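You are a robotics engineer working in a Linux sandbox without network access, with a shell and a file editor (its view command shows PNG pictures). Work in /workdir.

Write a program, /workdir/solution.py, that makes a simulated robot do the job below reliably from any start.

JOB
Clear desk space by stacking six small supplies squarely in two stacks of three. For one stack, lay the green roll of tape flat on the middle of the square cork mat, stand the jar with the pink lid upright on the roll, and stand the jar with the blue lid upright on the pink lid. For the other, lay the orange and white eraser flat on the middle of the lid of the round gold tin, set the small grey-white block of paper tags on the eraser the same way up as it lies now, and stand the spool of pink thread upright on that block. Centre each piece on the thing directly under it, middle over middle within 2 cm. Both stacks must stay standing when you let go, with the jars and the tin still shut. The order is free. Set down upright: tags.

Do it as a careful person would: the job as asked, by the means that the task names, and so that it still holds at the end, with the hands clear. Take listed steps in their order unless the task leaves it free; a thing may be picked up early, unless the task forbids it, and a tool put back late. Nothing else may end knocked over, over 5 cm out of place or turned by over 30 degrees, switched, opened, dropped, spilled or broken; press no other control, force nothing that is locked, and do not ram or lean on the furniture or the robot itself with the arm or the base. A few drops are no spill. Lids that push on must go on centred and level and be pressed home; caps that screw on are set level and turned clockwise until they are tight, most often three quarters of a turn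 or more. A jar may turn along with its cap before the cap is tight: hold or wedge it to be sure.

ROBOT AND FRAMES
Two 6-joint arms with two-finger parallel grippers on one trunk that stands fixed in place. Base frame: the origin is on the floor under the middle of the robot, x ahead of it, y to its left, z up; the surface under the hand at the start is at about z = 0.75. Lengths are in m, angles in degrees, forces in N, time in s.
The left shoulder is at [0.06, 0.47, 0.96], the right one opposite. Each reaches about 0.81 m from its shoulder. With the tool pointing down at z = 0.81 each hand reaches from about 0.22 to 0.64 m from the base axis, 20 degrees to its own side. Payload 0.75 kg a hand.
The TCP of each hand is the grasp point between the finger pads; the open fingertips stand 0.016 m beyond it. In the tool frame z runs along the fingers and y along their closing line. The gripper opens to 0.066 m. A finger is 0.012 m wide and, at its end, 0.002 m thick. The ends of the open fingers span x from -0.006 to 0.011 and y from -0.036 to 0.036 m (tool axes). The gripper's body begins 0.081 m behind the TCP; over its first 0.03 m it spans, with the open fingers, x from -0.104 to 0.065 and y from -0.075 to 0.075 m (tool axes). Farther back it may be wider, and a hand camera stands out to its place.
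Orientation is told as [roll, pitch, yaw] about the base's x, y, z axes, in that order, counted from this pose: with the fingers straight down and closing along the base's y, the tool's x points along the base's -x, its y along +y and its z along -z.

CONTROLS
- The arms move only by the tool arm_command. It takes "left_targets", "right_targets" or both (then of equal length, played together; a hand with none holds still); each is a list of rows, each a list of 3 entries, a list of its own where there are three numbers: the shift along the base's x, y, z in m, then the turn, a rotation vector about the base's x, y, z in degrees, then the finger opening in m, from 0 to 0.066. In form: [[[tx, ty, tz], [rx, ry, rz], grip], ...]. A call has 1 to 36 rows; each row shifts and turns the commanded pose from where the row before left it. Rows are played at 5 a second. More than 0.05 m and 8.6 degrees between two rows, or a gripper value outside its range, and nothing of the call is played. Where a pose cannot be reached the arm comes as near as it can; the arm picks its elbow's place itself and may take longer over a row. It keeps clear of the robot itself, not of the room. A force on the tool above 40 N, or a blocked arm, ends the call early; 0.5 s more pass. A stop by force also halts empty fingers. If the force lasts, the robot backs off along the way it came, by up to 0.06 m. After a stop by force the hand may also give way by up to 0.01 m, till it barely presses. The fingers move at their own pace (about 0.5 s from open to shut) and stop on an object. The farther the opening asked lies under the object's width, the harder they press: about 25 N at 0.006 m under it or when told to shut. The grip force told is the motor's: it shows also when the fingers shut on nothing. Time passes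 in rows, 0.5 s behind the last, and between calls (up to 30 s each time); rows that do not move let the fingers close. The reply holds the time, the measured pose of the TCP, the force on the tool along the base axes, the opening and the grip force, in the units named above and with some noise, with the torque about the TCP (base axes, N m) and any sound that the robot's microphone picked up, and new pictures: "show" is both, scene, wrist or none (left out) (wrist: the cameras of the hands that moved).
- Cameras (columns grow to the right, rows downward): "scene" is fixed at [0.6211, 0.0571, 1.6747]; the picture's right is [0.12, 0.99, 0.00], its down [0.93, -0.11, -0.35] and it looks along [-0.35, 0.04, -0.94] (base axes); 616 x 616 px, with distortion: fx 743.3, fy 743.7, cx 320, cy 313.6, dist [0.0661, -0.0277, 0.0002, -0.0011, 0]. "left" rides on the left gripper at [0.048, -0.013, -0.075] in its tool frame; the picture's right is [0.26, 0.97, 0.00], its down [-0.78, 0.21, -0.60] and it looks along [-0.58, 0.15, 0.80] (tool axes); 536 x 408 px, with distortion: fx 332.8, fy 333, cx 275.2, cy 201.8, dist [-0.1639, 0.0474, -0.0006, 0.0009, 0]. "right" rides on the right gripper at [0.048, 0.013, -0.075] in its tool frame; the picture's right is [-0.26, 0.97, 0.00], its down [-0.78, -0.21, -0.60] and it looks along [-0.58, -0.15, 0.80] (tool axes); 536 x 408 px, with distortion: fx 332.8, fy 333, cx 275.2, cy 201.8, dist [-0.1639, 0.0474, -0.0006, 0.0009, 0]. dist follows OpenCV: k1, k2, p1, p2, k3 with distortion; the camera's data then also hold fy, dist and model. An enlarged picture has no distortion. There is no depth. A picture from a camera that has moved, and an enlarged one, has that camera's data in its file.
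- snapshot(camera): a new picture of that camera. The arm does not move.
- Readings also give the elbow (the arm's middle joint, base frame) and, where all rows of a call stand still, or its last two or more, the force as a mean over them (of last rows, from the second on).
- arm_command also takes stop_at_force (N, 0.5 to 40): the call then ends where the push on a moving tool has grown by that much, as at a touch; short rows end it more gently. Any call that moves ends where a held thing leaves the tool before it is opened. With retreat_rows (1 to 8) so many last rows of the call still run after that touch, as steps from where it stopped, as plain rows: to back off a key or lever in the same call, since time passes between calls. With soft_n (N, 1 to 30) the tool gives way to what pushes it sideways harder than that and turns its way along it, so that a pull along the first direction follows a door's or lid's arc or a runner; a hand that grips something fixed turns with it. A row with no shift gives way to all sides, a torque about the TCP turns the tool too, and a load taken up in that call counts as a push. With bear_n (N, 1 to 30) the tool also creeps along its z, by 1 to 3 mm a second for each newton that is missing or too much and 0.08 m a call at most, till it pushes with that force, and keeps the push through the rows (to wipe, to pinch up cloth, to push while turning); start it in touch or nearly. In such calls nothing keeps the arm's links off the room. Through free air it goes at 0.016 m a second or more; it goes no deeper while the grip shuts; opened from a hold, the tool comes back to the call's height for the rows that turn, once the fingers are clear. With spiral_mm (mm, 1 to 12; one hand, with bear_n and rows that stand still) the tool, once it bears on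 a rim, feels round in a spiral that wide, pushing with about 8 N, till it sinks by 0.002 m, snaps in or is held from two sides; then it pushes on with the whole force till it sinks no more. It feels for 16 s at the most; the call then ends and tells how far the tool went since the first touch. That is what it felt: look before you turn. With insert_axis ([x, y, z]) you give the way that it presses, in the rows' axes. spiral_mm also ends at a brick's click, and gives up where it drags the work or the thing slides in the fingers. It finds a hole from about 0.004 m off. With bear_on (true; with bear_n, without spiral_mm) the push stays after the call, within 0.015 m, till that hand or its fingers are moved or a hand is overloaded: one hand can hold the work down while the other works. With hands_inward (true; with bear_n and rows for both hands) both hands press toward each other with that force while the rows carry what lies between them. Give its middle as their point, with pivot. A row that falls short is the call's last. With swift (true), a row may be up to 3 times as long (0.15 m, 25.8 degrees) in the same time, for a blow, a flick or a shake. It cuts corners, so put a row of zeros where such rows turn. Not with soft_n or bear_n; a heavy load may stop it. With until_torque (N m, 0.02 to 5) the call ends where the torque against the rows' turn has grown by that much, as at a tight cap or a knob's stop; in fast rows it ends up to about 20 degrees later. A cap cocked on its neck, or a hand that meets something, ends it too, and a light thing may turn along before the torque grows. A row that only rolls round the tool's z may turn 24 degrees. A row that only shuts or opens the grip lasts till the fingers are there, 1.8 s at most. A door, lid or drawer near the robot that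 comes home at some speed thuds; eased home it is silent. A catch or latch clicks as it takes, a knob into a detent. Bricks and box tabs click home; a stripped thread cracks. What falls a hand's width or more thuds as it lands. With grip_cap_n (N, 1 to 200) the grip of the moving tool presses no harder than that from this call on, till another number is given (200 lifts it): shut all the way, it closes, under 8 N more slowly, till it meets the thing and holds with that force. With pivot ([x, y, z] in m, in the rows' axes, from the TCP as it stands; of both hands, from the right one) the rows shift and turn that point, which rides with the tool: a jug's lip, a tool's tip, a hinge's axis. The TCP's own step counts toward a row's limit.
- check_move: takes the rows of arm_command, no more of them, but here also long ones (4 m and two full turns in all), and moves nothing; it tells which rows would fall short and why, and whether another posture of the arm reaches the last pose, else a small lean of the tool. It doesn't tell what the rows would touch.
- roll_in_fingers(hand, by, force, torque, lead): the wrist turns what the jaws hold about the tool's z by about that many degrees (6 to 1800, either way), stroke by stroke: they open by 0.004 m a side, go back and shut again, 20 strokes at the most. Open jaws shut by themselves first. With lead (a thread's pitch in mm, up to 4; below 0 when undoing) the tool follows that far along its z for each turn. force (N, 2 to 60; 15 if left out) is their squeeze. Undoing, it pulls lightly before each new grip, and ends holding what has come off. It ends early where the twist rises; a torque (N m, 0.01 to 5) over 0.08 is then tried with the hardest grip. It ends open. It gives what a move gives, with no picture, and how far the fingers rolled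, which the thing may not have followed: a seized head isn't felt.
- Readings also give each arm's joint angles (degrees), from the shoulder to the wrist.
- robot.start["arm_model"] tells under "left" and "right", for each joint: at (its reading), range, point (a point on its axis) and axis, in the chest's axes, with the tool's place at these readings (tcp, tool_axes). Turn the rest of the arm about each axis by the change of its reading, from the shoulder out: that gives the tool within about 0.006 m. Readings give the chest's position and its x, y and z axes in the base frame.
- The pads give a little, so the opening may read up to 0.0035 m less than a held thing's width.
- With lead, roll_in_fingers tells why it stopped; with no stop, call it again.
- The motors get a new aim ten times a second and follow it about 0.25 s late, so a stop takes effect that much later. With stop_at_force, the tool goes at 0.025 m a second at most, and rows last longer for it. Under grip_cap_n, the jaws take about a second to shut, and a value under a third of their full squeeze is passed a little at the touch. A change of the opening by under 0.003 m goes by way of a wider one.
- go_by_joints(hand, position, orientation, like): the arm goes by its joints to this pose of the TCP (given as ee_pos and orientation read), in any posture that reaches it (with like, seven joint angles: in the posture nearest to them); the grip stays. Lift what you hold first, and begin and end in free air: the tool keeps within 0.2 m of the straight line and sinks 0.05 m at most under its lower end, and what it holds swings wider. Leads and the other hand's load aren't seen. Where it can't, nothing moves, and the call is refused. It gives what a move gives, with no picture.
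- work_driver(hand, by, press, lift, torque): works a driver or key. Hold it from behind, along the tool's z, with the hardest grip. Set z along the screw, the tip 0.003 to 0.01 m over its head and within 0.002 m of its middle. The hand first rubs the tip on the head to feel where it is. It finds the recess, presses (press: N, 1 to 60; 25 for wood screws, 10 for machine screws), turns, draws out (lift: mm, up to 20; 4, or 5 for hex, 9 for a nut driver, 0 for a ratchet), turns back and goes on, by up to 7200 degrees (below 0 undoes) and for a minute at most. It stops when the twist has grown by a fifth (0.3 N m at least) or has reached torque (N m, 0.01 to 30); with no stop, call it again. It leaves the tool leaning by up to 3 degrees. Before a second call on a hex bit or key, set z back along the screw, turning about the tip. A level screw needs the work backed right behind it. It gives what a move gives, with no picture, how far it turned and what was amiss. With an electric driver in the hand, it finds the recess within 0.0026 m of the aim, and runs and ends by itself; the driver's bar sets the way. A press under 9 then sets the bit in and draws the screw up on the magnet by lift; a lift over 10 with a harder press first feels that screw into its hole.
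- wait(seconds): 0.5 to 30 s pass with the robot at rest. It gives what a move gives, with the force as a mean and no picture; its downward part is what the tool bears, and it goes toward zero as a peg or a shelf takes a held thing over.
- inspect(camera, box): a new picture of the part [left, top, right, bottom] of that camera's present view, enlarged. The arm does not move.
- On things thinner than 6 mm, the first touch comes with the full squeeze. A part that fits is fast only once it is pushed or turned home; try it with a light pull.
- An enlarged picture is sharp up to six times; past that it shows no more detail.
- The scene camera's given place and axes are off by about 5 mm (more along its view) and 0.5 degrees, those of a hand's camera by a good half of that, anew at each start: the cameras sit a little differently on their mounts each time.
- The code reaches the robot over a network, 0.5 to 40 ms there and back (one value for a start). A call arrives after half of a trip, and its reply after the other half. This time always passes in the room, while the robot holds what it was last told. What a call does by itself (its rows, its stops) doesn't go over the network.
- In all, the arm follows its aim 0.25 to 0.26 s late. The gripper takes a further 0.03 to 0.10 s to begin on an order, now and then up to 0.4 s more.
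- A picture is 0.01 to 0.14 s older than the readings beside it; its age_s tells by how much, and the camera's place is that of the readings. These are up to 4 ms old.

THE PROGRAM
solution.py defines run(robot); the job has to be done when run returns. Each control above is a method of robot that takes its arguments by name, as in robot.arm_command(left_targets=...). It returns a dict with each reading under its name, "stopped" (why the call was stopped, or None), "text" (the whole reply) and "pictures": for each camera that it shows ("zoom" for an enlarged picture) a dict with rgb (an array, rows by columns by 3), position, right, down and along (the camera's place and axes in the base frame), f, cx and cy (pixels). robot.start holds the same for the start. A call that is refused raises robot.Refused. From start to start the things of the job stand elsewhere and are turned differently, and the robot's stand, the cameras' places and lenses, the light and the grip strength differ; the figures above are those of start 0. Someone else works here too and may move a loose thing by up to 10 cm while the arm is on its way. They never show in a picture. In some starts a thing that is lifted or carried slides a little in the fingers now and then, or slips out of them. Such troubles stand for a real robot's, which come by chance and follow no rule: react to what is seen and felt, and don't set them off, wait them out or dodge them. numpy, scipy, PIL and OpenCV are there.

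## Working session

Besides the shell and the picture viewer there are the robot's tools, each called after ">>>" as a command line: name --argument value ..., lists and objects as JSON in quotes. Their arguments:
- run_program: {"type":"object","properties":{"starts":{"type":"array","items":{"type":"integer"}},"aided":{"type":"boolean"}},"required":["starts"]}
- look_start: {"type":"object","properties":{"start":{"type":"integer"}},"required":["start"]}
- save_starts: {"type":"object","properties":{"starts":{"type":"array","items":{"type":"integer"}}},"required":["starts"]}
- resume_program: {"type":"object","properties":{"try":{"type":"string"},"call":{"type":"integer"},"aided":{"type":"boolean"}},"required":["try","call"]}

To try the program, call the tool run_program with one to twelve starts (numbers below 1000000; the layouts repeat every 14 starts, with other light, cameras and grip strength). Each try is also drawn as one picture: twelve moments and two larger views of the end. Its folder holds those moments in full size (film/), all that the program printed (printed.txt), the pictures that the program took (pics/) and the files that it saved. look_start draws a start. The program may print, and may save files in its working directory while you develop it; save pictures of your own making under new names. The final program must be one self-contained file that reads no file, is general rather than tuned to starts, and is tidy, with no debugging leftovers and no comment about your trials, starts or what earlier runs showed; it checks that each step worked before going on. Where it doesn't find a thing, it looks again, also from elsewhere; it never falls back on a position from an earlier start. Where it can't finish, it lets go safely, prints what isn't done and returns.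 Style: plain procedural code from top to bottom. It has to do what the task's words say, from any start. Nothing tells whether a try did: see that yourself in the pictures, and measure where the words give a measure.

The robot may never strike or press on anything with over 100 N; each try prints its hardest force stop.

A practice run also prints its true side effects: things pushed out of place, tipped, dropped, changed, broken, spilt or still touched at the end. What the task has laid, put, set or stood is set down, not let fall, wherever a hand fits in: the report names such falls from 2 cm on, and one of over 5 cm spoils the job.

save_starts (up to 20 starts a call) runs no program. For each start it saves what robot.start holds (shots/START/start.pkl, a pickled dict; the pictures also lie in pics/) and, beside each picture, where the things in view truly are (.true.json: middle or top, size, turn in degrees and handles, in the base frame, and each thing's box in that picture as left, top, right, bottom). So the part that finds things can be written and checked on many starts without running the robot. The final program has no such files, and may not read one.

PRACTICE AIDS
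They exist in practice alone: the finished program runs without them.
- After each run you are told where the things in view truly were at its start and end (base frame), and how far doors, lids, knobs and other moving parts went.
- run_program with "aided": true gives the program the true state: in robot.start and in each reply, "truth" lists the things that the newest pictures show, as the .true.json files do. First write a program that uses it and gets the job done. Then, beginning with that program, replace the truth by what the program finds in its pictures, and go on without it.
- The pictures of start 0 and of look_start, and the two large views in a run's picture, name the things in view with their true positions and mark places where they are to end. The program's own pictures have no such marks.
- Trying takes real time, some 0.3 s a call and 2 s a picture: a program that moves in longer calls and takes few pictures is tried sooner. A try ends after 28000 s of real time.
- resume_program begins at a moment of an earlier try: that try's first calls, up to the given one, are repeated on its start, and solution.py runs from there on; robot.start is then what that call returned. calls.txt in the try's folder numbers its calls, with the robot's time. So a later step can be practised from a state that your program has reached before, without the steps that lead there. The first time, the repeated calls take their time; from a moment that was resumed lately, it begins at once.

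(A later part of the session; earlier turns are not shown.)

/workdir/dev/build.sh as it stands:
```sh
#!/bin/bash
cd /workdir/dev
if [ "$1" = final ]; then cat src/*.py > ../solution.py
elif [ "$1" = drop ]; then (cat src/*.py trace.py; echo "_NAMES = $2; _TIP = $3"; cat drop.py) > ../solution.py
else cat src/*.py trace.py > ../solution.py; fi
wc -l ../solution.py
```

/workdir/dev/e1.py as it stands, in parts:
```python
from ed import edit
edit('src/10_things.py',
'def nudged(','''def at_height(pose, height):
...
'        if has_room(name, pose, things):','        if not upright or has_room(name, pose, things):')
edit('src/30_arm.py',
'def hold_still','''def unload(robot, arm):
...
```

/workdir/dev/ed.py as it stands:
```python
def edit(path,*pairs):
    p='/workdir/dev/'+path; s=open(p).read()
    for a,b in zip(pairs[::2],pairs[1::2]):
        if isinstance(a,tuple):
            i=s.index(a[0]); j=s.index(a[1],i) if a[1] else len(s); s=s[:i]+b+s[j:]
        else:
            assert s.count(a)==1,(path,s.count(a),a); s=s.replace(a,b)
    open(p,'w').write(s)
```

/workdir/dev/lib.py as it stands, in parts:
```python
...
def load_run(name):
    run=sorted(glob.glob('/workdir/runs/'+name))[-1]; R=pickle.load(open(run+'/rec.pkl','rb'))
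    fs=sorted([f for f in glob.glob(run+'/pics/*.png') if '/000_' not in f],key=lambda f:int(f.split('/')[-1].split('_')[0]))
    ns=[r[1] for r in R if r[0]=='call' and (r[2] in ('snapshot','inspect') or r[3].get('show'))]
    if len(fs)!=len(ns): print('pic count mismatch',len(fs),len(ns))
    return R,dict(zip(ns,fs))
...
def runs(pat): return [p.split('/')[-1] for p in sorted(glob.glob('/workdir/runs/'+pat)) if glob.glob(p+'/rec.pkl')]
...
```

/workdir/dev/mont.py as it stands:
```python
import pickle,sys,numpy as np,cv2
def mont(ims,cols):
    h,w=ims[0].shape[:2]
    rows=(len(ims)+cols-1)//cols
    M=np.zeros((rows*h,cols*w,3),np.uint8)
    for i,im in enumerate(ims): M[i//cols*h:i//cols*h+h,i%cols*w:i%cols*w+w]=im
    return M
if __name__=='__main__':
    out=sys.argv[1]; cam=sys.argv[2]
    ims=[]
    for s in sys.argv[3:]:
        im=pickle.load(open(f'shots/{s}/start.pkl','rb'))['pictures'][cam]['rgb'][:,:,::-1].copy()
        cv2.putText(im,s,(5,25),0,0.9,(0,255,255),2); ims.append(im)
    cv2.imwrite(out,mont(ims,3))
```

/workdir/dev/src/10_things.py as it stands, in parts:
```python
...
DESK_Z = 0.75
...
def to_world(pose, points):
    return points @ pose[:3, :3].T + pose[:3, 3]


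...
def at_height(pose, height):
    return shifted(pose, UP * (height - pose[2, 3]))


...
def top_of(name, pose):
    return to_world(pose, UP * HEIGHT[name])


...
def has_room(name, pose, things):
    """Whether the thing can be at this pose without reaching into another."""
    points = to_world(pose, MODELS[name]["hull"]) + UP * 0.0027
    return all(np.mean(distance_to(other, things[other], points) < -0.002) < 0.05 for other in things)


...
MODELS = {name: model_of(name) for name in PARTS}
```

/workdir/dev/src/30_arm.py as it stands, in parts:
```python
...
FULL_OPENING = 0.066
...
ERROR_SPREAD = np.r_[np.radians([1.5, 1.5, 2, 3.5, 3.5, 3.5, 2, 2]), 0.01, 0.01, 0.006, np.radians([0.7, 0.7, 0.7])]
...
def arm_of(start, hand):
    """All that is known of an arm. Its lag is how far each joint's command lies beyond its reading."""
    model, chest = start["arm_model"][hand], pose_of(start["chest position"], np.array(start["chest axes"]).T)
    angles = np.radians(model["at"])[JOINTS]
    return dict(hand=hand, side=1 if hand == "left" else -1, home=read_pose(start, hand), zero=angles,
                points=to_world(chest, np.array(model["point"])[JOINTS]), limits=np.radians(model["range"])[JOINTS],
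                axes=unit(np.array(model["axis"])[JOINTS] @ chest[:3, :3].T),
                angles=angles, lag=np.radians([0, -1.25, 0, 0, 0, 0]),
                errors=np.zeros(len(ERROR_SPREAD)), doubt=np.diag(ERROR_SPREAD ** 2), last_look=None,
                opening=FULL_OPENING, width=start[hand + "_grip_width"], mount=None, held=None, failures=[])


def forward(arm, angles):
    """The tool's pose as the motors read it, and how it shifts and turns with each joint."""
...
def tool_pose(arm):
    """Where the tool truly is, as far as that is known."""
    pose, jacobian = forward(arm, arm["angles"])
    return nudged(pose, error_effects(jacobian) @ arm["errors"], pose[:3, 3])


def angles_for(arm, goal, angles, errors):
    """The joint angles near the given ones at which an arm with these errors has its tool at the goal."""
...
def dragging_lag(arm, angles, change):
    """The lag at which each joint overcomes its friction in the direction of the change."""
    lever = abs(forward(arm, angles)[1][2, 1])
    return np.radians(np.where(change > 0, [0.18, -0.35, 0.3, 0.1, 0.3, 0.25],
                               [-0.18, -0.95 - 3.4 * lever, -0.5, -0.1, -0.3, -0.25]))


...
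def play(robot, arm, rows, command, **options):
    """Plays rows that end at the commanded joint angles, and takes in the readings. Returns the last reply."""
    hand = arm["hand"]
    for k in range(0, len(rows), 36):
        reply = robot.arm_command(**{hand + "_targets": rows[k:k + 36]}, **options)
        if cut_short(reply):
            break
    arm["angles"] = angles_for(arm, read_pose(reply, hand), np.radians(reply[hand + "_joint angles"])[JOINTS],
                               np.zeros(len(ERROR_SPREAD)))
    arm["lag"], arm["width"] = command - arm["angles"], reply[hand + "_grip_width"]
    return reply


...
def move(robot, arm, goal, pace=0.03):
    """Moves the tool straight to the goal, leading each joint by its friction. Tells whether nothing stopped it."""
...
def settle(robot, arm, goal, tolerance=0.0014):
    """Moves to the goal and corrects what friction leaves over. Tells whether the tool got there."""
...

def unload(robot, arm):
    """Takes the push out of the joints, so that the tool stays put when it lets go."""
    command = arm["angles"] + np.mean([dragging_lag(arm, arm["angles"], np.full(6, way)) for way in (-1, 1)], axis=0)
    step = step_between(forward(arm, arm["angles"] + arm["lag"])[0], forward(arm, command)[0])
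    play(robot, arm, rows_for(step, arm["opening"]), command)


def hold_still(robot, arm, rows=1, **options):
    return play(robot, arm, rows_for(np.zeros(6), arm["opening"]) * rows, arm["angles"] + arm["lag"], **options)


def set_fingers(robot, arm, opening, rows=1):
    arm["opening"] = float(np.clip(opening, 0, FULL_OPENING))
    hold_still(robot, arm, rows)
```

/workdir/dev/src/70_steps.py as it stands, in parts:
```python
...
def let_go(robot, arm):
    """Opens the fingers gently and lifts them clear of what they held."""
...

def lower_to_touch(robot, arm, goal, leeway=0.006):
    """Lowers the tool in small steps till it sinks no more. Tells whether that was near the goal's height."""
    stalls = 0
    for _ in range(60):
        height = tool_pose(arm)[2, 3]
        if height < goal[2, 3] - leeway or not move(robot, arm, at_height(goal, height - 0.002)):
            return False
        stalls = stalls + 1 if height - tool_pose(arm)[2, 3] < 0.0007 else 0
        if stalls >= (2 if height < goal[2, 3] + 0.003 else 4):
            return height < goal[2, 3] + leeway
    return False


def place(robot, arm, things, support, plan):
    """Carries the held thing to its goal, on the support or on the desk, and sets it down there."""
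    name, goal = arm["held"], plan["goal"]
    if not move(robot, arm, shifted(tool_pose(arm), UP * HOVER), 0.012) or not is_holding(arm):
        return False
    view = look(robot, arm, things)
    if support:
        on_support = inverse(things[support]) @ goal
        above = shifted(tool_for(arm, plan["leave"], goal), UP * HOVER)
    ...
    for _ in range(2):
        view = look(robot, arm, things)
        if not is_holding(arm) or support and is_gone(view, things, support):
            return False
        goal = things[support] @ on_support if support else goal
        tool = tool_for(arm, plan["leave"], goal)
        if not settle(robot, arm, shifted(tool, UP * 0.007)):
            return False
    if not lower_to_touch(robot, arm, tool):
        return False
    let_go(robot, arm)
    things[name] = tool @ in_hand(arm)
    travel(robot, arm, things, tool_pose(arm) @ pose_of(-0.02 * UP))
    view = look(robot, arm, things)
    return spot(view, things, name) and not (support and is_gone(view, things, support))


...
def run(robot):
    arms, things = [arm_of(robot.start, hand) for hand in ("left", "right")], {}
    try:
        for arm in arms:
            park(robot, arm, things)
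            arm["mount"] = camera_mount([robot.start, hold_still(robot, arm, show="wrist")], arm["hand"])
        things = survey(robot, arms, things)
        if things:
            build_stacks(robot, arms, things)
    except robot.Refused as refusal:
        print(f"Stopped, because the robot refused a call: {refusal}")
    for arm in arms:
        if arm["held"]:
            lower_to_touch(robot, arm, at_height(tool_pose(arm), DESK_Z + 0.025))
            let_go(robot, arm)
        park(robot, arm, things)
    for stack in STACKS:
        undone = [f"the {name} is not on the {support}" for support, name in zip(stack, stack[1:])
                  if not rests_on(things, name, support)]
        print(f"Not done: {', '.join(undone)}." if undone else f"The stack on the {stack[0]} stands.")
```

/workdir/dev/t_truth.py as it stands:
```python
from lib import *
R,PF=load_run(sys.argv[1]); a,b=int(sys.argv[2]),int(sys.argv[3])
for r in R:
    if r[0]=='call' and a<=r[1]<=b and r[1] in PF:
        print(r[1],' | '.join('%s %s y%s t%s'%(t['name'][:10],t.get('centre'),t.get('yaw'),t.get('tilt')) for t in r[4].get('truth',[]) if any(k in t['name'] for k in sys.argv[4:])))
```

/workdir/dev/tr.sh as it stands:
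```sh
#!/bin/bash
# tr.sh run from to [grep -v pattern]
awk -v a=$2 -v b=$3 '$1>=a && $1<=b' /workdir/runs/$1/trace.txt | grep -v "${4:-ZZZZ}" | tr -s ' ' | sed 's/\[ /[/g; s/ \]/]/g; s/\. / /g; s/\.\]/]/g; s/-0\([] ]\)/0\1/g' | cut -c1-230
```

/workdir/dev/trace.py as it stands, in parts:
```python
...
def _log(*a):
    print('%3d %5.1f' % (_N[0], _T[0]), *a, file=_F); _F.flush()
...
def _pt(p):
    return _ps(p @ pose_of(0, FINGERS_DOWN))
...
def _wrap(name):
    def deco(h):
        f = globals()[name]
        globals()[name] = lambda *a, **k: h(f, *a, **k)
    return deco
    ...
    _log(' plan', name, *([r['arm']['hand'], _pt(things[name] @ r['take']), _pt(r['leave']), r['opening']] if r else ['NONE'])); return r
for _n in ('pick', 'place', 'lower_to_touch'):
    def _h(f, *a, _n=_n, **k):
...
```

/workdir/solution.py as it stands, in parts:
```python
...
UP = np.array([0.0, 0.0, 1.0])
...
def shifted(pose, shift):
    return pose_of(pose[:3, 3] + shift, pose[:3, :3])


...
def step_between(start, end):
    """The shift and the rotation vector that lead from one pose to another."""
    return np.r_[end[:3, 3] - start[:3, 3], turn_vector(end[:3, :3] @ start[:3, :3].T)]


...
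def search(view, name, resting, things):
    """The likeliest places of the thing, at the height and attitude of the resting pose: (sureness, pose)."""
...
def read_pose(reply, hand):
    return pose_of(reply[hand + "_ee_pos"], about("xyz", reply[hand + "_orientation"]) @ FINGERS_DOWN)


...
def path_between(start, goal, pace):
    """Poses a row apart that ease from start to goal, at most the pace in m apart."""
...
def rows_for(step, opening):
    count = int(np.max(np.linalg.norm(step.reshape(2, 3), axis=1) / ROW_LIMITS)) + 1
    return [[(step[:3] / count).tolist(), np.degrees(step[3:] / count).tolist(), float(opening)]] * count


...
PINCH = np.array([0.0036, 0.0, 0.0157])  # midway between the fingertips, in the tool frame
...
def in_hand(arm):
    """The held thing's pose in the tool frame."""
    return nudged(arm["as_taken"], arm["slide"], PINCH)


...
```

View /workdir/dev/a.png

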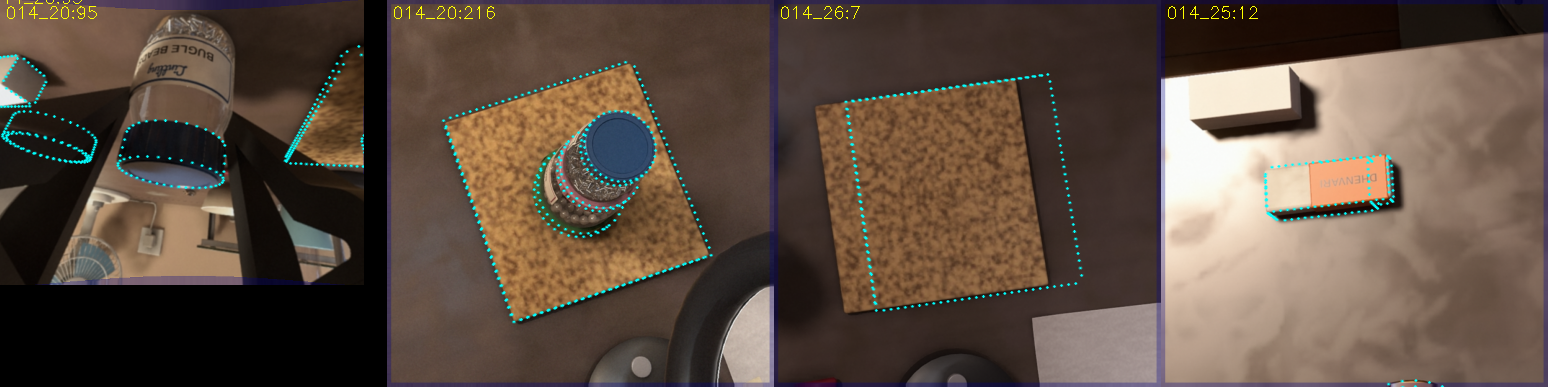

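```bash
cd /workdir/dev && grep -a "heard" ../runs/0*/trace.txt | sed -E 's/.*runs\/(.*)\/trace.txt: *([0-9]+).*heard:/\1 \2/' | tr '\n' ';'; echo; for r in 010_start15 010_start7 011_start2; do n=$(grep -a -m1 "heard" ../runs/$r/trace.txt | awk '{print $1}'); echo == $r; ./tr.sh $r $((n-5)) $((n+6)) 'LOOK' | sed -E 's/REPLY.*heard//' | cut -c1-150; done
```

```text
007_start4 168 pop;007_start4 175 snap;007_start4 176 pop;007_start4 180 snap;009_start5 223 pop;009_start5 284 snap;009_start7 247 pop;009_start7 258 snap;010_start15 191 pop;010_start15 192 snap;010_start7 191 pop;010_start7 193 snap;011_start2 309 pop;011_start2 312 snap;011_start3 201 thud;012_start6 201 thud;013_start6 194 thud;014_start28 173 pop;014_start28 174 snap;
== 010_start15
186 281.0 mv r [431.9 -71.6 823.6][-0.2 -20.2 59.2] miss [-0.4 -0.1 0][0.1 -0.1 0] F [3.5, 3.8, 5.7] 
187 281.7 mv r [431.9 -71.6 821.6][-0.2 -20.2 59.2] miss [0.2 -0.5 -0.7][-0.2 -0.1 0.1] F [-12.6, -11.2, 2.4] 
188 282.4 mv r [431.9 -71.6 818.9][-0.2 -20.2 59.2] miss [1.3 0.4 1.2][0.1 -0.4 0.1] F [-3.5, -3.3, 5.6] 
189 283.2 mv r [431.9 -71.6 818.1][-0.2 -20.2 59.2] miss [1.1 0.7 1.8][0.3 -0.2 0.1] F [-1.0, 0.2, 4.1] 
190 283.9 mv r [431.9 -71.6 817.9][-0.2 -20.2 59.2] miss [1.3 0.4 1.3][0.3 -0.1 -0.4] F [5.9, 6.5, 9.8] 
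190 283.9 lower_to_touch ok
191 284.6 !! : pop
192 285.5 !! : snap
192 285.5 fingers 26.0 -> 25.8 0.0 [433.8 -72.1 819.4][-0.2 -20.5 58.5]
193 286.4 fingers 37.8 -> 37.8 0.1 [433.5 -71.7 819.5][0 -20.5 58.5]
194 288.0 mv r [433.2 -71.2 854.5][-0.1 -20.5 58.9] miss [0.2 -0.8 1.5][0.1 0 -0.4] F [-1.0, -2.3, -9.3] 
195 288.9 mv r [429.6 -78 874.7][-0.1 -20.6 58.4] miss [-0.2 0.8 2.3][0.3 -0.3 0] F [11.6, 13.0, -4.5] 
196 289.6 spot tags True 1.00 0.84 [0 -0.1 0][0 0 -0.1]
196 289.6 place ok
196 289.6 TRANSFER tags ok [-0.4 -0.4 12]
196 289.6 TRANSFER spool
197 291.6 mv r [429 -77.6 950][-0.1 -20.9 58.6] miss [-0.1 -1.1 1.5][0 -0.1 -0.1] F [-0.4, -0.9, -9.4] 
== 010_start7
186 286.3 mv r [427.3 -71.4 825.8][0 0.1 62] miss [-1.1 -0.5 -0.6][-0.1 -0.1 0.1] F [-0.8, -1.0, -8.7] 
187 287.0 mv r [427.3 -71.4 823.2][0 0.1 62] miss [0.3 1.6 4.1][0.2 -0.2 0.2] F [-8.8, -8.7, 2.7] 
188 287.7 mv r [427.3 -71.4 825.3][0 0.1 62] miss [-2.6 -2 -5.1][-0.5 0.4 -0.1] F [3.4, 3.9, 4.4] 
189 288.5 mv r [427.3 -71.4 818.2][0 0.1 62] miss [0 -0.4 0.3][-0.1 0.2 -0.1] F [-13.7, -14.0, 2.6] 
190 289.2 mv r [427.3 -71.4 816.5][0 0.1 62] miss [1.7 1.1 1.6][0.5 -0.4 -0.1] F [11.7, 11.6, 10.7] 
191 289.9 !! : pop
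191 289.9 mv r [427.3 -71.4 816][0 0.1 62] miss [0.6 -0.3 1.9][0 -0.1 0.2] F [1.4, 0.5, 6.7] 
191 289.9 lower_to_touch ok
193 291.6 !! : snap
193 291.6 fingers 25.7 -> 25.8 0.0 [429.1 -70.5 819.4][-0.3 -0.4 62.3]
194 292.5 fingers 37.8 -> 37.8 0.0 [429.1 -70.6 819.4][-0.3 -0.4 62.3]
195 294.0 mv r [427.9 -71.7 854.4][0 0 62.2] miss [0.7 0.7 1.2][0.1 -0.3 0.1] F [0.1, -1.0, -8.8] 
196 294.9 mv r [428.5 -71 875.6][-0.3 -0.2 62.3] miss [0.2 0.3 1.1][0 0 0] F [-0.5, -0.7, -8.3] 
197 295.7 spot tags True 0.99 1.00 [-0.1 -0.1 0][0 0 0]
197 295.7 place ok
197 295.7 TRANSFER tags ok [-0.5 -0.6 12]
197 295.7 TRANSFER spool
== 011_start2
304 440.9 mv r [439.7 -118.8 828.3][0 -10.1 44.8] miss [-0.6 -0.5 -0.4][0 -0.1 -0.2] F [3.0, 1.7, 5.7] 
306 443.0 mv r [439.7 -118.8 825.4][0 -10.1 44.8] miss [-0.7 -0.3 -0.7][-0.2 0 0.3] F [-13.7, -12.1, 0.4] 
307 443.8 mv r [439.7 -118.8 822.7][0 -10.1 44.8] miss [1.3 1.8 1.1][0.5 -0.2 -0.2] F [-3.4, -1.8, 3.8] 
308 444.5 mv r [439.7 -118.8 821.9][0 -10.1 44.8] miss [0.3 -1.6 -1.3][-0.3 0.3 -0.1] F [3.3, 3.5, 5.2] 
309 445.2 !! : pop
309 445.2 mv r [439.7 -118.8 818.6][0 -10.1 44.8] miss [0.8 -1.5 1.3][-0.1 -0.1 0.2] F [4.4, 4.1, 8.3] 
310 445.9 mv r [439.7 -118.8 817.9][0 -10.1 44.8] miss [1.5 0.5 2.3][0.3 -0.4 -0.4] F [2.0, -1.0, 8.8] 
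310 445.9 lower_to_touch ok
312 447.5 !! : snap
312 447.5 fingers 25.8 -> 25.7 0.1 [441.1 -118.1 820.3][-0.1 -10.6 44.4]
313 448.5 fingers 37.7 -> 38.0 0.0 [441.1 -118.1 820.4][-0.1 -10.6 44.4]
314 450.0 mv r [441.1 -118.3 854.8][-0.1 -10.6 44.4] miss [0.4 -0.6 -0.2][-0.4 0 0.1] F [-0.7, -0.9, -9.3] 
315 450.9 mv r [438.9 -121.3 874.2][-0.4 -10.2 44.5] miss [0.4 0.4 0][0.1 -0.1 0] F [-0.2, -0.5, -8.7] 
```

```bash
cd /workdir/dev && for r in 007_start4 009_start5 009_start7; do echo == $r; grep -a "heard\|TRANSFER\|fingers 0.0\|lower_to" ../runs/$r/trace.txt | sed -E 's/REPLY.*heard//' | awk '$1>150' | cut -c1-60 | sed -E 's/ +/ /g; s/^ ?([0-9]+) [0-9.]+/\1/' | tr '\n' ';'; echo; done; python3 t_truth.py 009_start5 215 295 tag eraser 'candle tin' spool | cut -c1-260 | awk 'NR%3==0' | head -14; grep -a -h "heard" ../runs/014_start28/*.txt | head -3 | cut -c1-200; ls ../runs/014_start28
```

```text
== 007_start4
155 fingers 0.0 -> 20.9 23.4 [ 409.5 -256.5 775.4];168 !! : pop;175 !! : snap;175 lower_to_touch FAILED;176 !! : pop;179 lower_to_touch FAILED;180 !! : snap;182 TRANSFER tags FAILED [ 2.6 1.6 18.8];189 TRANSFER tags;197 fingers 0.0 -> 20.9 23.0 [ 487.2 -166.8 829.2];213 lower_to_touch ok;218 TRANSFER tags ok [ 1.1 2.3 12. ];218 TRANSFER spool;225 TRANSFER spool FAILED [-161. 110.5 -45.5];231 TRANSFER spool;240 TRANSFER spool FAILED [-160.8 106.4 -45.5];246 TRANSFER spool;252 TRANSFER spool FAILED [-160.6 106.5 -45.5];
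== 009_start5
163 lower_to_touch ok;168 TRANSFER blue jar ok [ 0.7 -0.4 79.5];168 TRANSFER eraser;182 fingers 0.0 -> 20.8 33.8 [ 312.5 -188.5 768.9];196 lower_to_touch ok;201 TRANSFER eraser ok [ 2.5 0.8 33.5];201 TRANSFER tags;212 fingers 0.0 -> 20.8 32.3 [ 413.9 -271.1 776. ];223 !! : pop;229 lower_to_touch FAILED;242 lower_to_touch ok;247 TRANSFER tags FAILED [-75.8 -95.8 -33.5];256 TRANSFER tags;266 fingers 0.0 -> 20.8 33.2 [ 412. -276.4 774.9];283 lower_to_touch ok;284 !! : snap;288 TRANSFER tags ok [-0.4 -0.6 12. ];288 TRANSFER spool;299 fingers 0.0 -> 23.2 32.3 [302. -20.8 786.5][ -;314 lower_to_touch ok;319 TRANSFER spool ok [ 1.8 0.2 24. ];
== 009_start7
159 fingers 0.0 -> 20.7 32.8 [ 340.6 -229.6 775.4];175 lower_to_touch ok;180 TRANSFER tags ok [ 1.2 0.8 12. ];180 TRANSFER spool;193 fingers 0.0 -> 24.1 33.0 [277.9 200. 788.4][ -;211 lower_to_touch ok;216 TRANSFER spool ok [ 0.7 1.8 24. ];225 TRANSFER tags;234 fingers 0.0 -> 22.2 33.0 [411.9 -78.2 820.2][ ;247 !! : pop;257 lower_to_touch FAILED;258 !! : snap;260 TRANSFER tags FAILED [ 8.5 7.8 22.3];
219 eraser [0.476, -0.174, 0.79] y-120.0 t0 | candle tin [0.473, -0.174, 0.774] y-90.0 t0 | price tag  [0.478, -0.174, 0.829] y-120.0 t0 | thread spo [0.291, -0.016, 0.771] y-57.0 t0 | gold candl [0.473, -0.174, 0.765] y-90.0 t0
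234 eraser [0.477, -0.173, 0.791] y-120.0 t0 | candle tin [0.473, -0.174, 0.775] y-90.0 t0 | price tag  [0.399, -0.27, 0.781] y-91.0 t1 | thread spo [0.291, -0.016, 0.771] y-57.0 t0 | gold candl [0.473, -0.174, 0.765] y-90.0 t0
250 eraser [0.477, -0.173, 0.791] y-120.0 t0 | candle tin [0.473, -0.174, 0.775] y-90.0 t0 | price tag  [0.4, -0.268, 0.762] y-91.0 t0 | thread spo [0.291, -0.016, 0.771] y-57.0 t0
253 eraser [0.477, -0.173, 0.791] y-120.0 t0 | candle tin [0.473, -0.174, 0.775] y-90.0 t0 | price tag  [0.4, -0.268, 0.762] y-91.0 t0 | thread spo [0.291, -0.016, 0.771] y-57.0 t0
256 eraser [0.477, -0.173, 0.791] y-120.0 t0 | candle tin [0.473, -0.174, 0.775] y-90.0 t0 | price tag  [0.4, -0.268, 0.762] y-91.0 t0 | thread spo [0.291, -0.016, 0.771] y-57.0 t0
265 eraser [0.477, -0.173, 0.791] y-120.0 t0 | candle tin [0.473, -0.174, 0.775] y-90.0 t0 | price tag  [0.4, -0.268, 0.762] y-91.0 t0 | thread spo [0.291, -0.016, 0.771] y-57.0 t0 | gold candl [0.473, -0.174, 0.765] y-90.0 t0
271 eraser [0.477, -0.173, 0.791] y-120.0 t0 | candle tin [0.473, -0.174, 0.775] y-90.0 t0 | price tag  [0.427, -0.147, 0.827] y-120.0 t1 | thread spo [0.291, -0.016, 0.771] y-57.0 t0 | gold candl [0.473, -0.174, 0.765] y-90.0 t0
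288 eraser [0.477, -0.172, 0.791] y-120.0 t0 | candle tin [0.473, -0.174, 0.775] y-89.0 t0 | price tag  [0.477, -0.173, 0.809] y-121.0 t0 | thread spo [0.291, -0.016, 0.771] y-57.0 t0 | gold candl [0.473, -0.174, 0.765] y-90.0 t0
173 276.2 !! REPLY None | right joints allow a turn about the tool's z of: [210.0, -130.0] / heard: pop
174 277.0 !! REPLY None | right joints allow a turn about the tool's z of: [210.0, -130.0] / heard: snap
calls.txt
film
film.png
pics
printed.txt
rec.pkl
solution.py
trace.txt
```

```bash
cd /workdir && printf 'def run(robot):\n    print([(t["name"],t["centre"],t.get("tilt"),t.get("foot_top_z")) for t in robot.snapshot(camera="scene")["truth"] if "candle tin" in t["name"]])\n' > solution.py; cd dev; ./tr.sh 009_start5 218 231 LOOK | sed -E 's/REPLY.*heard//' | cut -c1-150; python3 - <<'E'
from lib import *
import re,collections
D=collections.defaultdict(list)
for run in runs('01[0-4]*'):
    L=open('/workdir/runs/'+run+'/trace.txt',errors='ignore').read().split('\n'); R=pickle.load(open('/workdir/runs/'+run+'/rec.pkl','rb')); M={r[1]:r for r in R if r[0]=='move'}
    for i,l in enumerate(L):
        if 'lower_to_touch ok' in l:
            n=int(l.split()[0]); k=n
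            while k not in M or not M[k][5]: k-=1
            j=i-1
            miss=float(re.search(r'miss \[(.*?)\]',L[j])[1].split()[2])
            D[M[n][3]['held']].append(M[n][4][2,3]*1000+miss-(M[k][4][2,3]*1000-7))
for k,v in D.items(): print(k,len(v),np.percentile(v,[0,10,50,90,100]))
E
```

```text
218 322.9 mv r [491.5 -174.8 841.5][-0.1 -10 60.2] miss [0 -0.6 0.9][0 0.2 0.1] F [-15.1, -8.1, 1.1] 
220 325.6 mv r [491.5 -174.8 828.5][-0.1 -10 60.2] miss [0.2 0 0.4][0 0 0] F [3.1, 1.2, 4.9] 
222 328.4 mv r [497.4 -164.6 819.9][-0.1 -2.7 60.2] miss [0.2 0.9 3.8][0.5 -0.5 -0.3] F [-15.4, -12.3, 3.2] 
223 329.1 !! : pop
223 329.1 mv r [497.4 -164.6 819.9][-0.1 -2.7 60.2] miss [1 1.4 3.3][0.1 -0.4 -0.1] F [-14.4, -11.0, 7.9] 
224 329.9 mv r [497.4 -164.6 819.9][-0.1 -2.7 60.2] miss [2.1 2.2 2.5][0.6 -0.6 0.4] F [12.0, 9.2, 15.6] 
225 330.6 mv r [497.4 -164.6 819.9][-0.1 -2.7 60.2] miss [0.5 0.7 1.9][0.2 -0.1 -0.4] F [-6.3, -2.7, 10.5] 
226 331.3 mv r [497.4 -164.6 819.8][-0.1 -2.7 60.2] miss [0.1 0.2 1.8][0 0.1 0] F [-3.6, -1.2, 15.5] 
227 332.0 mv r [497.4 -164.6 819.6][-0.1 -2.7 60.2] miss [0.6 0.4 1.7][0.1 -0.1 -0.1] F [4.1, 4.4, 18.0] 
228 332.8 mv r [497.4 -164.6 819.4][-0.1 -2.7 60.2] miss [1.5 0.7 2][0.2 -0.3 -0.2] F [-6.3, -3.3, 17.0] 
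229 333.6 mv r [497.4 -164.6 819.3][-0.1 -2.7 60.2] miss [1.8 0.5 1.6][0.2 -0.3 -0.1] F [11.7, 7.5, 19.8] 
229 333.6 lower_to_touch FAILED
229 333.6 place FAILED
231 336.4 mv r [498.8 -163.6 840][-0.5 -3.2 60.1] miss [-1.2 -1.2 -5.6][-0.8 0.4 0.2] F [1.1, -0.5, -8.4] 
tape 27 [0.39 0.98 1.56 1.96 2.49]
pink jar 26 [-1.44 -0.49  0.63  1.88  2.11]
blue jar 32 [-5.88 -0.94 -0.23  1.79  2.7 ]
eraser 27 [-0.72 -0.14  0.43  1.7   2.53]
tags 28 [-2.3  -1.58 -0.98  0.21  0.39]
spool 32 [-2.32 -1.66 -0.61  0.17  5.48]
```

>>> resume_program --try "009_start5" --call 250 --aided true

```text
start 5: the program ran to its end; ended at 361 s after 1 calls; force stops 0; side effects: none; picture: runs/015_start5/film.png
truly, at the start (base frame, m): insulating tape middle [0.322, 0.262, 0.759], turned 167.0 degrees; cork drying mat top [0.488, 0.125, 0.755], turned -90.0 degrees; pearl bead jar middle [0.507, -0.025, 0.788], turned -90.0 degrees; bugle bead jar middle [0.407, -0.025, 0.783], turned -90.0 degrees; pearl bead jar lid middle [0.507, -0.025, 0.823], turned -90.0 degrees; eraser middle [0.301, -0.188, 0.756], turned -90.0 degrees; candle tin lid middle [0.477, -0.175, 0.774], turned -90.0 degrees; price tag pad middle [0.4, -0.269, 0.762], turned -90.0 degrees; thread spool middle [0.291, -0.016, 0.771], turned -57.0 degrees; bugle bead jar lid middle [0.407, -0.025, 0.813], turned -90.0 degrees; gold candle tin middle [0.477, -0.175, 0.765], turned -90.0 degrees; cork drying mat middle [0.488, 0.125, 0.753], turned -90.0 degrees; ring light middle [0.641, 0.114, 0.955], turned -90.0 degrees; ring light key middle [0.617, 0.12, 0.772], slid to -0.0 (shut 0.0, open 0.002)
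truly, at the end (base frame, m): insulating tape middle [0.487, 0.124, 0.765], turned 131.0 degrees; cork drying mat top [0.487, 0.125, 0.755], turned -90.0 degrees; pearl bead jar middle [0.487, 0.125, 0.813], turned -87.0 degrees; bugle bead jar middle [0.486, 0.125, 0.888], turned -75.0 degrees; pearl bead jar lid middle [0.487, 0.125, 0.848], turned -87.0 degrees; eraser middle [0.477, -0.173, 0.791], turned -120.0 degrees; candle tin lid middle [0.473, -0.174, 0.775], turned -90.0 degrees; price tag pad middle [0.4, -0.268, 0.762], turned -91.0 degrees; thread spool middle [0.291, -0.016, 0.771], turned -57.0 degrees
truly, parts that move: ring light key slides from 0 (shut) to 2 (open) mm: -0 at the start, -0 to -0 on the way, -0 at the end
[('candle tin lid', [0.473, -0.174, 0.775], 0, [0.765, 0.785])]
```

```bash
cd /workdir/dev && python3 - <<'E'
from lib import *
R,PF=load_run('009_start5'); C={r[1]:r[4] for r in R if r[0]=='call'}
p=read_pose(C[196],'right')
src=''.join(open(f).read() for f in sorted(glob.glob('src/*.py')))
src+='''
def run(robot):
    r=robot.arm_command(right_targets=[[[0,0,0],[0,0,0],0.004]]); now=read_pose(r,'right'); P=shifted(np.array(%s),[-0.001,0,0.0])
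    def go(a,b):
        rows=[]
        for q in path_between(a,b,0.04): rows+=rows_for(step_between(a,q),0.004); a=q
        for k in range(0,len(rows),36): r=robot.arm_command(right_targets=rows[k:k+36])
        return r
    r=go(now,shifted(P,UP*0.08)); r=go(read_pose(r,'right'),shifted(P,UP*0.04)); r=go(read_pose(r,'right'),shifted(P,UP*0.015))
    for dz in [-0.002]*16+[0.004]*9:
        r=robot.arm_command(right_targets=[[[0,0,dz],[0,0,0],0.004]])
        print(np.round((np.array(r['right_ee_pos'])-P[:3,3])*1000,1),r['right_contact_force'][2],r['text'].split('heard')[1:],end='; ')
    go(read_pose(r,'right'),shifted(P,UP*0.1)); r=robot.arm_command(right_targets=[[[0,0,0],[0,0,0],0.066]],show='wrist')
    print([(t["name"],t["centre"],t.get("tilt")) for t in r["truth"] if "candle tin" in t["name"]])
'''%p.tolist()
open('../solution.py','w').write(src)
E
```

```text
(no output)
```

>>> resume_program --try "009_start5" --call 250 --aided true

```text
start 5: the program ran to its end; ended at 389 s after 31 calls; force stops 0; side effects: none; picture: runs/016_start5/film.png
truly, at the start (base frame, m): insulating tape middle [0.322, 0.262, 0.759], turned 167.0 degrees; cork drying mat top [0.488, 0.125, 0.755], turned -90.0 degrees; pearl bead jar middle [0.507, -0.025, 0.788], turned -90.0 degrees; bugle bead jar middle [0.407, -0.025, 0.783], turned -90.0 degrees; pearl bead jar lid middle [0.507, -0.025, 0.823], turned -90.0 degrees; eraser middle [0.301, -0.188, 0.756], turned -90.0 degrees; candle tin lid middle [0.477, -0.175, 0.774], turned -90.0 degrees; price tag pad middle [0.4, -0.269, 0.762], turned -90.0 degrees; thread spool middle [0.291, -0.016, 0.771], turned -57.0 degrees; bugle bead jar lid middle [0.407, -0.025, 0.813], turned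 -90.0 degrees; gold candle tin middle [0.477, -0.175, 0.765], turned -90.0 degrees; cork drying mat middle [0.488, 0.125, 0.753], turned -90.0 degrees; ring light middle [0.641, 0.114, 0.955], turned -90.0 degrees; ring light key middle [0.617, 0.12, 0.772], slid to -0.0 (shut 0.0, open 0.002)
truly, at the end (base frame, m): insulating tape middle [0.487, 0.124, 0.765], turned 131.0 degrees; cork drying mat top [0.487, 0.125, 0.755], turned -90.0 degrees; pearl bead jar middle [0.487, 0.125, 0.813], turned -87.0 degrees; bugle bead jar middle [0.486, 0.125, 0.888], turned -75.0 degrees; pearl bead jar lid middle [0.487, 0.125, 0.848], turned -87.0 degrees; eraser middle [0.474, -0.173, 0.79], turned -120.0 degrees; candle tin lid middle [0.475, -0.172, 0.774], turned -89.0 degrees; price tag pad middle [0.4, -0.268, 0.762], turned -91.0 degrees; thread spool middle [0.291, -0.016, 0.771], turned -57.0 degrees; wide glue brush middle [0.615, -0.068, 0.756], turned -86.0 degrees; bugle bead jar lid middle [0.486, 0.125, 0.918], turned -75.0 degrees; teaspoon middle [0.73, -0.105, 0.757], turned 2.0 degrees; bead bowl middle [0.73, -0.01, 0.773], turned -90.0 degrees; short candle middle [0.661, -0.415, 0.761], turned 180.0 degrees; cork drying mat middle [0.487, 0.125, 0.753], turned -90.0 degrees; long dinner candle middle [0.626, -0.445, 0.761], turned 180.0 degrees
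truly, parts that move: ring light key slides from 0 (shut) to 2 (open) mm: -0 at the start, -0 to -0 on the way, -0 at the end
[ 0.7  0.  11.1] 4.9 []; [0.1 0.6 9.6] 5.0 []; [0.3 1.  9.2] 7.4 []; [0.7 1.2 9. ] 10.5 []; [1.1 1.5 8.7] 12.2 []; [1.4 1.6 8.3] 13.2 []; [1.5 1.6 7.8] 16.5 [': snap']; [1.5 2.  7.9] 17.2 []; [1.8 2.2 7.9] 15.7 []; [2.3 2.2 7.7] 17.7 []; [2.6 2.5 7.7] 21.4 []; [3.4 3.2 7.8] 24.7 []; [3.8 4.  7.7] 22.6 []; [4.5 4.3 7.8] 29.1 []; [5.1 4.9 7.4] 30.0 []; [5.4 5.2 7.5] 29.2 []; [5.6 5.3 7.5] 22.2 []; [5.5 5.4 7.6] 18.5 []; [5.3 5.4 7.7] 13.7 []; [5.  5.3 7.7] 9.3 []; [2.8 4.1 8. ] 8.8 []; [0.8 2.9 8. ] 5.0 []; [-0.3  2.1  8. ] 3.4 []; [-2.8  0.7  8.2] -0.1 []; [-4.  -0.3  8.7] -1.0 []; [('candle tin lid', [0.475, -0.172, 0.774], 0)]
```

```bash
cd /workdir/dev && python3 - <<'E'
from lib import *
R,PF=load_run('014_start28'); C={r[1]:r[4] for r in R if r[0]=='call'}
print(set(C[173])-set(C[172]),[C[173][k] for k in set(C[173])-set(C[172])])
for run in runs('0*'):
    for r in pickle.load(open('/workdir/runs/'+run+'/rec.pkl','rb')):
        if r[0]=='call' and r[2]!='check_move' and (r[4].get('stopped')): print(run,r[1],r[4]['stopped'][:90])
E
```

```text
{'heard'} ['pop']
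009_start15 98 stopped in row 9 (left hand): the held thing left the tool; the commanded pose is now the 
012_start1 425 stopped in row 3 (left hand): the held thing left the tool; the commanded pose is now the 
```

```bash
cd /workdir/dev && python3 - <<'E'
from ed import edit
edit('src/10_things.py','''    points = to_world(pose, MODELS[name]["hull"]) + UP * 0.0027
''','''    points = to_world(pose, MODELS[name]["hull"] * [0.7, 0.7, 1]) + UP * 0.0027
''')
edit('src/30_arm.py','''opening=FULL_OPENING, width=start[hand + "_grip_width"], mount=None, held=None, failures=[])''',
'''opening=FULL_OPENING, width=start[hand + "_grip_width"], mount=None, held=None, failures=[], heard="")''',
'''    arm["lag"], arm["width"] = command - arm["angles"], reply[hand + "_grip_width"]
''','''    arm["lag"], arm["width"] = command - arm["angles"], reply[hand + "_grip_width"]
    arm["heard"] += str(reply.get("heard", ""))
''',('def unload','def hold_still'),'''def set_command(robot, arm, command):
    step = step_between(forward(arm, arm["angles"] + arm["lag"])[0], forward(arm, command)[0])
    play(robot, arm, rows_for(step, arm["opening"]), command)


def push_down(robot, arm, depth):
    """Lowers the command of a tool that rests on something, so that it presses harder."""
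    command = arm["angles"] + arm["lag"]
    goal = shifted(forward(arm, command)[0], -UP * depth)
    set_command(robot, arm, angles_for(arm, goal, command, np.zeros(len(ERROR_SPREAD))))


def unload(robot, arm):
    """Takes the push out of the joints, so that the tool stays put when it lets go."""
    lags = [dragging_lag(arm, arm["angles"], np.full(6, way)) for way in (-1, 1)]
    set_command(robot, arm, arm["angles"] + np.mean(lags, axis=0))


''')
edit('src/70_steps.py',('def lower_to_touch','def place'),'''def lower_to_touch(robot, arm, level, leeway=0.006):
    """Lowers the tool in small steps till it sinks no more. Tells whether that was near the expected level."""
    stalls = 0
    for _ in range(60):
        tool = tool_pose(arm)
        height = tool[2, 3]
        if height < level - leeway or not move(robot, arm, shifted(tool, -0.002 * UP)):
            return False
        stalls = stalls + 1 if height - tool_pose(arm)[2, 3] < 0.0007 else 0
        if stalls >= (1 if height < level + 0.0005 else 2 if height < level + 0.003 else 4):
            return height < level + leeway
    return False


def lid_has_popped(arm):
    return arm["heard"].rfind("pop") > arm["heard"].rfind("snap")


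def press_lid_home(robot, arm, top):
    """Presses with the fingertips on the top of a stack till the lid in it snaps shut again."""
    above = tool_pose(arm)
    touching = shifted(above, top - to_world(above, PINCH))
    set_fingers(robot, arm, 0.008)
    if settle(robot, arm, shifted(touching, UP * 0.009)) and lower_to_touch(robot, arm, touching[2, 3] + 0.001):
        for _ in range(9):
            if lid_has_popped(arm):
                push_down(robot, arm, 0.002)
        unload(robot, arm)
    move(robot, arm, above, 0.012)
    set_fingers(robot, arm, FULL_OPENING)


''','''    if not lower_to_touch(robot, arm, tool):
        return False
    let_go(robot, arm)
    things[name] = tool @ in_hand(arm)
''','''    if not lower_to_touch(robot, arm, tool[2, 3]):
        return False
    let_go(robot, arm)
    things[name] = tool @ in_hand(arm)
    for _ in range(2):
        if support and lid_has_popped(arm):
            press_lid_home(robot, arm, top_of(name, things[name]))
''','''        lower_to_touch(robot, arm, tool)
        let_go''','''        lower_to_touch(robot, arm, tool[2, 3])
        let_go''','lower_to_touch(robot, arm, at_height(tool_pose(arm), DESK_Z + 0.025))','lower_to_touch(robot, arm, DESK_Z + 0.025)')
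edit('trace.py',"for _n in ('pick', 'place', 'lower_to_touch'):","""@_wrap('lower_to_touch')
def _(f, robot, arm, level):
    r = f(robot, arm, level); _log(' lower_to_touch', 'ok' if r else 'FAILED', arm['held'], '%.1f' % (1000 * (tool_pose(arm)[2, 3] - level))); return r
for _n in ('pick', 'place'):""")
open('fakepop.py','w').write('''
@_wrap('let_go')
def _(f, robot, arm):
    name = arm['held']; f(robot, arm)
    if name in ('tags', 'spool'): arm['heard'] += 'pop'
@_wrap('press_lid_home')
def _(f, robot, arm, top):
    arm['heard'] += 'pop'; _log('PRESS'); f(robot, arm, top); arm['heard'] += 'snap'
@_wrap('push_down')
def _(f, robot, arm, d):
    f(robot, arm, d); _log('   push', _pt(tool_pose(arm)), _LAST['r'][arm['hand'] + '_contact_force'])
''')
E
./tr.sh 009_start15 94 100 | cut -c1-150; ./tr.sh 012_start1 420 427 | cut -c1-150; ./build.sh; cat fakepop.py >> ../solution.py
```

```text
 94 151.5 fingers 0.0 -> 46.5 27.2 [362.6 82.3 802.9][-0.1 -20.1 -44.7]
 95 152.2 spot blue jar True 0.75 0.78 [0.1 -0.4 0][0 0 0]
 96 153.9 mv l [362.6 82.3 822.9][-0.1 -20.1 -44.7] miss [-0.3 0.7 -1][0.3 0.1 -0.3] F [-2.0, 2.8, -10.2] 
 96 153.9 pick ok
 97 154.7 LOOK l corr [0 0 0][0 0 0] mat:0.00[0 0] HELD [0 0 0][0 0 0] 3.6s
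 98 161.4 !! REPLY stopped in row 9 (left hand): the held thing left the tool; the commanded pose is now the measured one | left joints allow a turn a
 98 161.4 mv l [394.4 204.1 926.9][-0.1 -20.1 -60] miss [0.1 -0.5 1.5][-0.2 -0.2 0.3] F [5.0, -2.5, 2.7] STOPPED
 98 161.4 place FAILED
 99 162.3 fingers 5.0 -> 5.9 0.1 [394.3 203.6 928.2][-0.1 -20.3 -59.7]
100 163.4 fingers 66.0 -> 66.1 0.1 [394.1 203.8 928][0.1 -20.1 -59.8]
420 752.1 fingers 0.0 -> 20.9 32.7 [283.3 375.9 771.3][0 28.4 -121.2]
421 753.1 spot spool True 0.67 0.67 [0 0.5 0][0 0 0.3]
421 753.1 pick ok
422 754.5 mv l [283.6 375.9 791.4][0 28.4 -121.2] miss [-0.3 1.7 -1.7][0.7 0.2 0.1] F [1.2, -0.1, -11.2] 
423 755.2 LOOK l corr [0 0 0][0 0 0] HELD [0 0 0][0 0 0] 0.6s
424 756.7 mv l [283.3 377.6 800][-0.6 28.8 -121.3] miss [0.3 0.2 -0.8][0 -0.2 -0.2] F [1.3, -2.2, -10.9] 
425 757.9 !! REPLY stopped in row 3 (left hand): the held thing left the tool; the commanded pose is now the measured one | left joints allow a turn a
425 757.9 mv l [360.4 23.1 801.7][1.8 -61.6 13.4] miss [-75.7 354 -1.3][86.7 67.2 -100.7] F [4.3, -4.1, 2.7] STOPPED
425 757.9 place FAILED
425 757.9 TRANSFER spool FAILED 
425 757.9 SURVEY
426 760.0 mv l [284.6 377.1 950][-0.5 28.8 -121] miss [-6.6 3.1 -5.7][0.2 0.8 -0.5] F [-1.2, -0.2, -9.5] 
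427 766.5 mv l [280 530 1050][0 0 0] miss [-3.4 0.9 -1.9][-0.1 0 -0.5] F [-0.5, -1.0, -7.5] 
1559 ../solution.py
```

>>> run_program --starts '[28,7]' --aided true

```text
start 28: the program ran to its end; ended at 746 s after 574 calls; force stops 0; side effects: none; picture: runs/017_start28/film.png
truly, at the start (base frame, m): insulating tape middle [0.409, 0.301, 0.759], turned 84.0 degrees; cork drying mat top [0.47, 0.174, 0.755], turned 3.0 degrees; pearl bead jar middle [0.508, 0.025, 0.788], turned -90.0 degrees; bugle bead jar middle [0.408, 0.025, 0.783], turned -90.0 degrees; pearl bead jar lid middle [0.508, 0.025, 0.823], turned -90.0 degrees; eraser middle [0.287, -0.004, 0.756], turned -90.0 degrees; candle tin lid middle [0.477, -0.125, 0.774], turned -90.0 degrees; price tag pad middle [0.382, -0.091, 0.762], turned -90.0 degrees; thread spool middle [0.358, 0.172, 0.771], turned 178.0 degrees; bugle bead jar lid middle [0.408, 0.025, 0.813], turned -90.0 degrees; ring light middle [0.641, 0.164, 0.955], turned -90.0 degrees; gold candle tin middle [0.477, -0.125, 0.765], turned -90.0 degrees; cork drying mat middle [0.47, 0.174, 0.753], turned 3.0 degrees; ring light key middle [0.617, 0.17, 0.772], slid to -0.0 (shut 0.0, open 0.002); wide glue brush middle [0.615, -0.018, 0.756], turned -86.0 degrees
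truly, at the end (base frame, m): insulating tape middle [0.472, 0.171, 0.765], turned 76.0 degrees; cork drying mat top [0.47, 0.174, 0.755], turned 3.0 degrees; pearl bead jar middle [0.472, 0.17, 0.813], turned -106.0 degrees; bugle bead jar middle [0.469, 0.171, 0.888], turned -105.0 degrees; pearl bead jar lid middle [0.472, 0.17, 0.848], turned -106.0 degrees; eraser middle [0.491, -0.113, 0.79], turned -118.0 degrees; candle tin lid middle [0.484, -0.12, 0.774], turned -90.0 degrees; price tag pad middle [0.495, -0.108, 0.808], turned -118.0 degrees; thread spool middle [0.496, -0.107, 0.841], turned 122.0 degrees; bugle bead jar lid middle [0.469, 0.171, 0.918], turned -105.0 degrees
truly, parts that move: ring light key slides from 0 (shut) to 2 (open) mm: -0 at the start, -0 to -0 on the way, -0 at the end
The stack on the mat stands.
The stack on the tin stands.
calls 574 cpu 177

start 7: the program ran to its end; ended at 381 s after 277 calls; force stops 0; side effects: none; picture: runs/017_start7/film.png
truly, at the start (base frame, m): insulating tape middle [0.266, 0.306, 0.759], turned 124.0 degrees; cork drying mat top [0.408, 0.246, 0.755], turned 90.0 degrees; pearl bead jar middle [0.458, 0.075, 0.788], turned -90.0 degrees; bugle bead jar middle [0.358, 0.075, 0.783], turned -90.0 degrees; pearl bead jar lid middle [0.458, 0.075, 0.823], turned -90.0 degrees; eraser middle [0.237, 0.093, 0.756], turned -90.0 degrees; candle tin lid middle [0.427, -0.075, 0.774], turned -90.0 degrees; price tag pad middle [0.342, -0.228, 0.762], turned -90.0 degrees; thread spool middle [0.281, 0.207, 0.771], turned 71.0 degrees; ring light middle [0.591, 0.214, 0.955], turned -90.0 degrees; bugle bead jar lid middle [0.358, 0.075, 0.813], turned -90.0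 degrees; cork drying mat middle [0.408, 0.246, 0.753], turned 90.0 degrees; gold candle tin middle [0.427, -0.075, 0.765], turned -90.0 degrees; ring light key middle [0.567, 0.22, 0.772], slid to -0.0 (shut 0.0, open 0.002); wide glue brush middle [0.565, 0.032, 0.756], turned -86.0 degrees; brush water cup middle [0.705, 0.212, 0.793], turned -90.0 degrees
truly, at the end (base frame, m): insulating tape middle [0.41, 0.245, 0.765], turned 83.0 degrees; pearl bead jar middle [0.41, 0.244, 0.813], turned -74.0 degrees; bugle bead jar middle [0.412, 0.243, 0.888], turned -89.0 degrees; pearl bead jar lid middle [0.41, 0.244, 0.848], turned -74.0 degrees; eraser middle [0.437, -0.067, 0.79], turned -118.0 degrees; candle tin lid middle [0.429, -0.074, 0.774], turned -90.0 degrees; price tag pad middle [0.44, -0.066, 0.808], turned -118.0 degrees; thread spool middle [0.439, -0.065, 0.841], turned -9.0 degrees; bugle bead jar lid middle [0.412, 0.243, 0.918], turned -89.0 degrees; cork drying mat middle [0.409, 0.246, 0.753], turned 90.0 degrees; long dinner candle middle [0.576, -0.345, 0.761], turned 180.0 degrees
truly, parts that move: ring light key slides from 0 (shut) to 2 (open) mm: -0 at the start, -0 to -0 on the way, -0 at the end
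failed tape at call 30
The stack on the mat stands.
The stack on the tin stands.
calls 277 cpu 101
```

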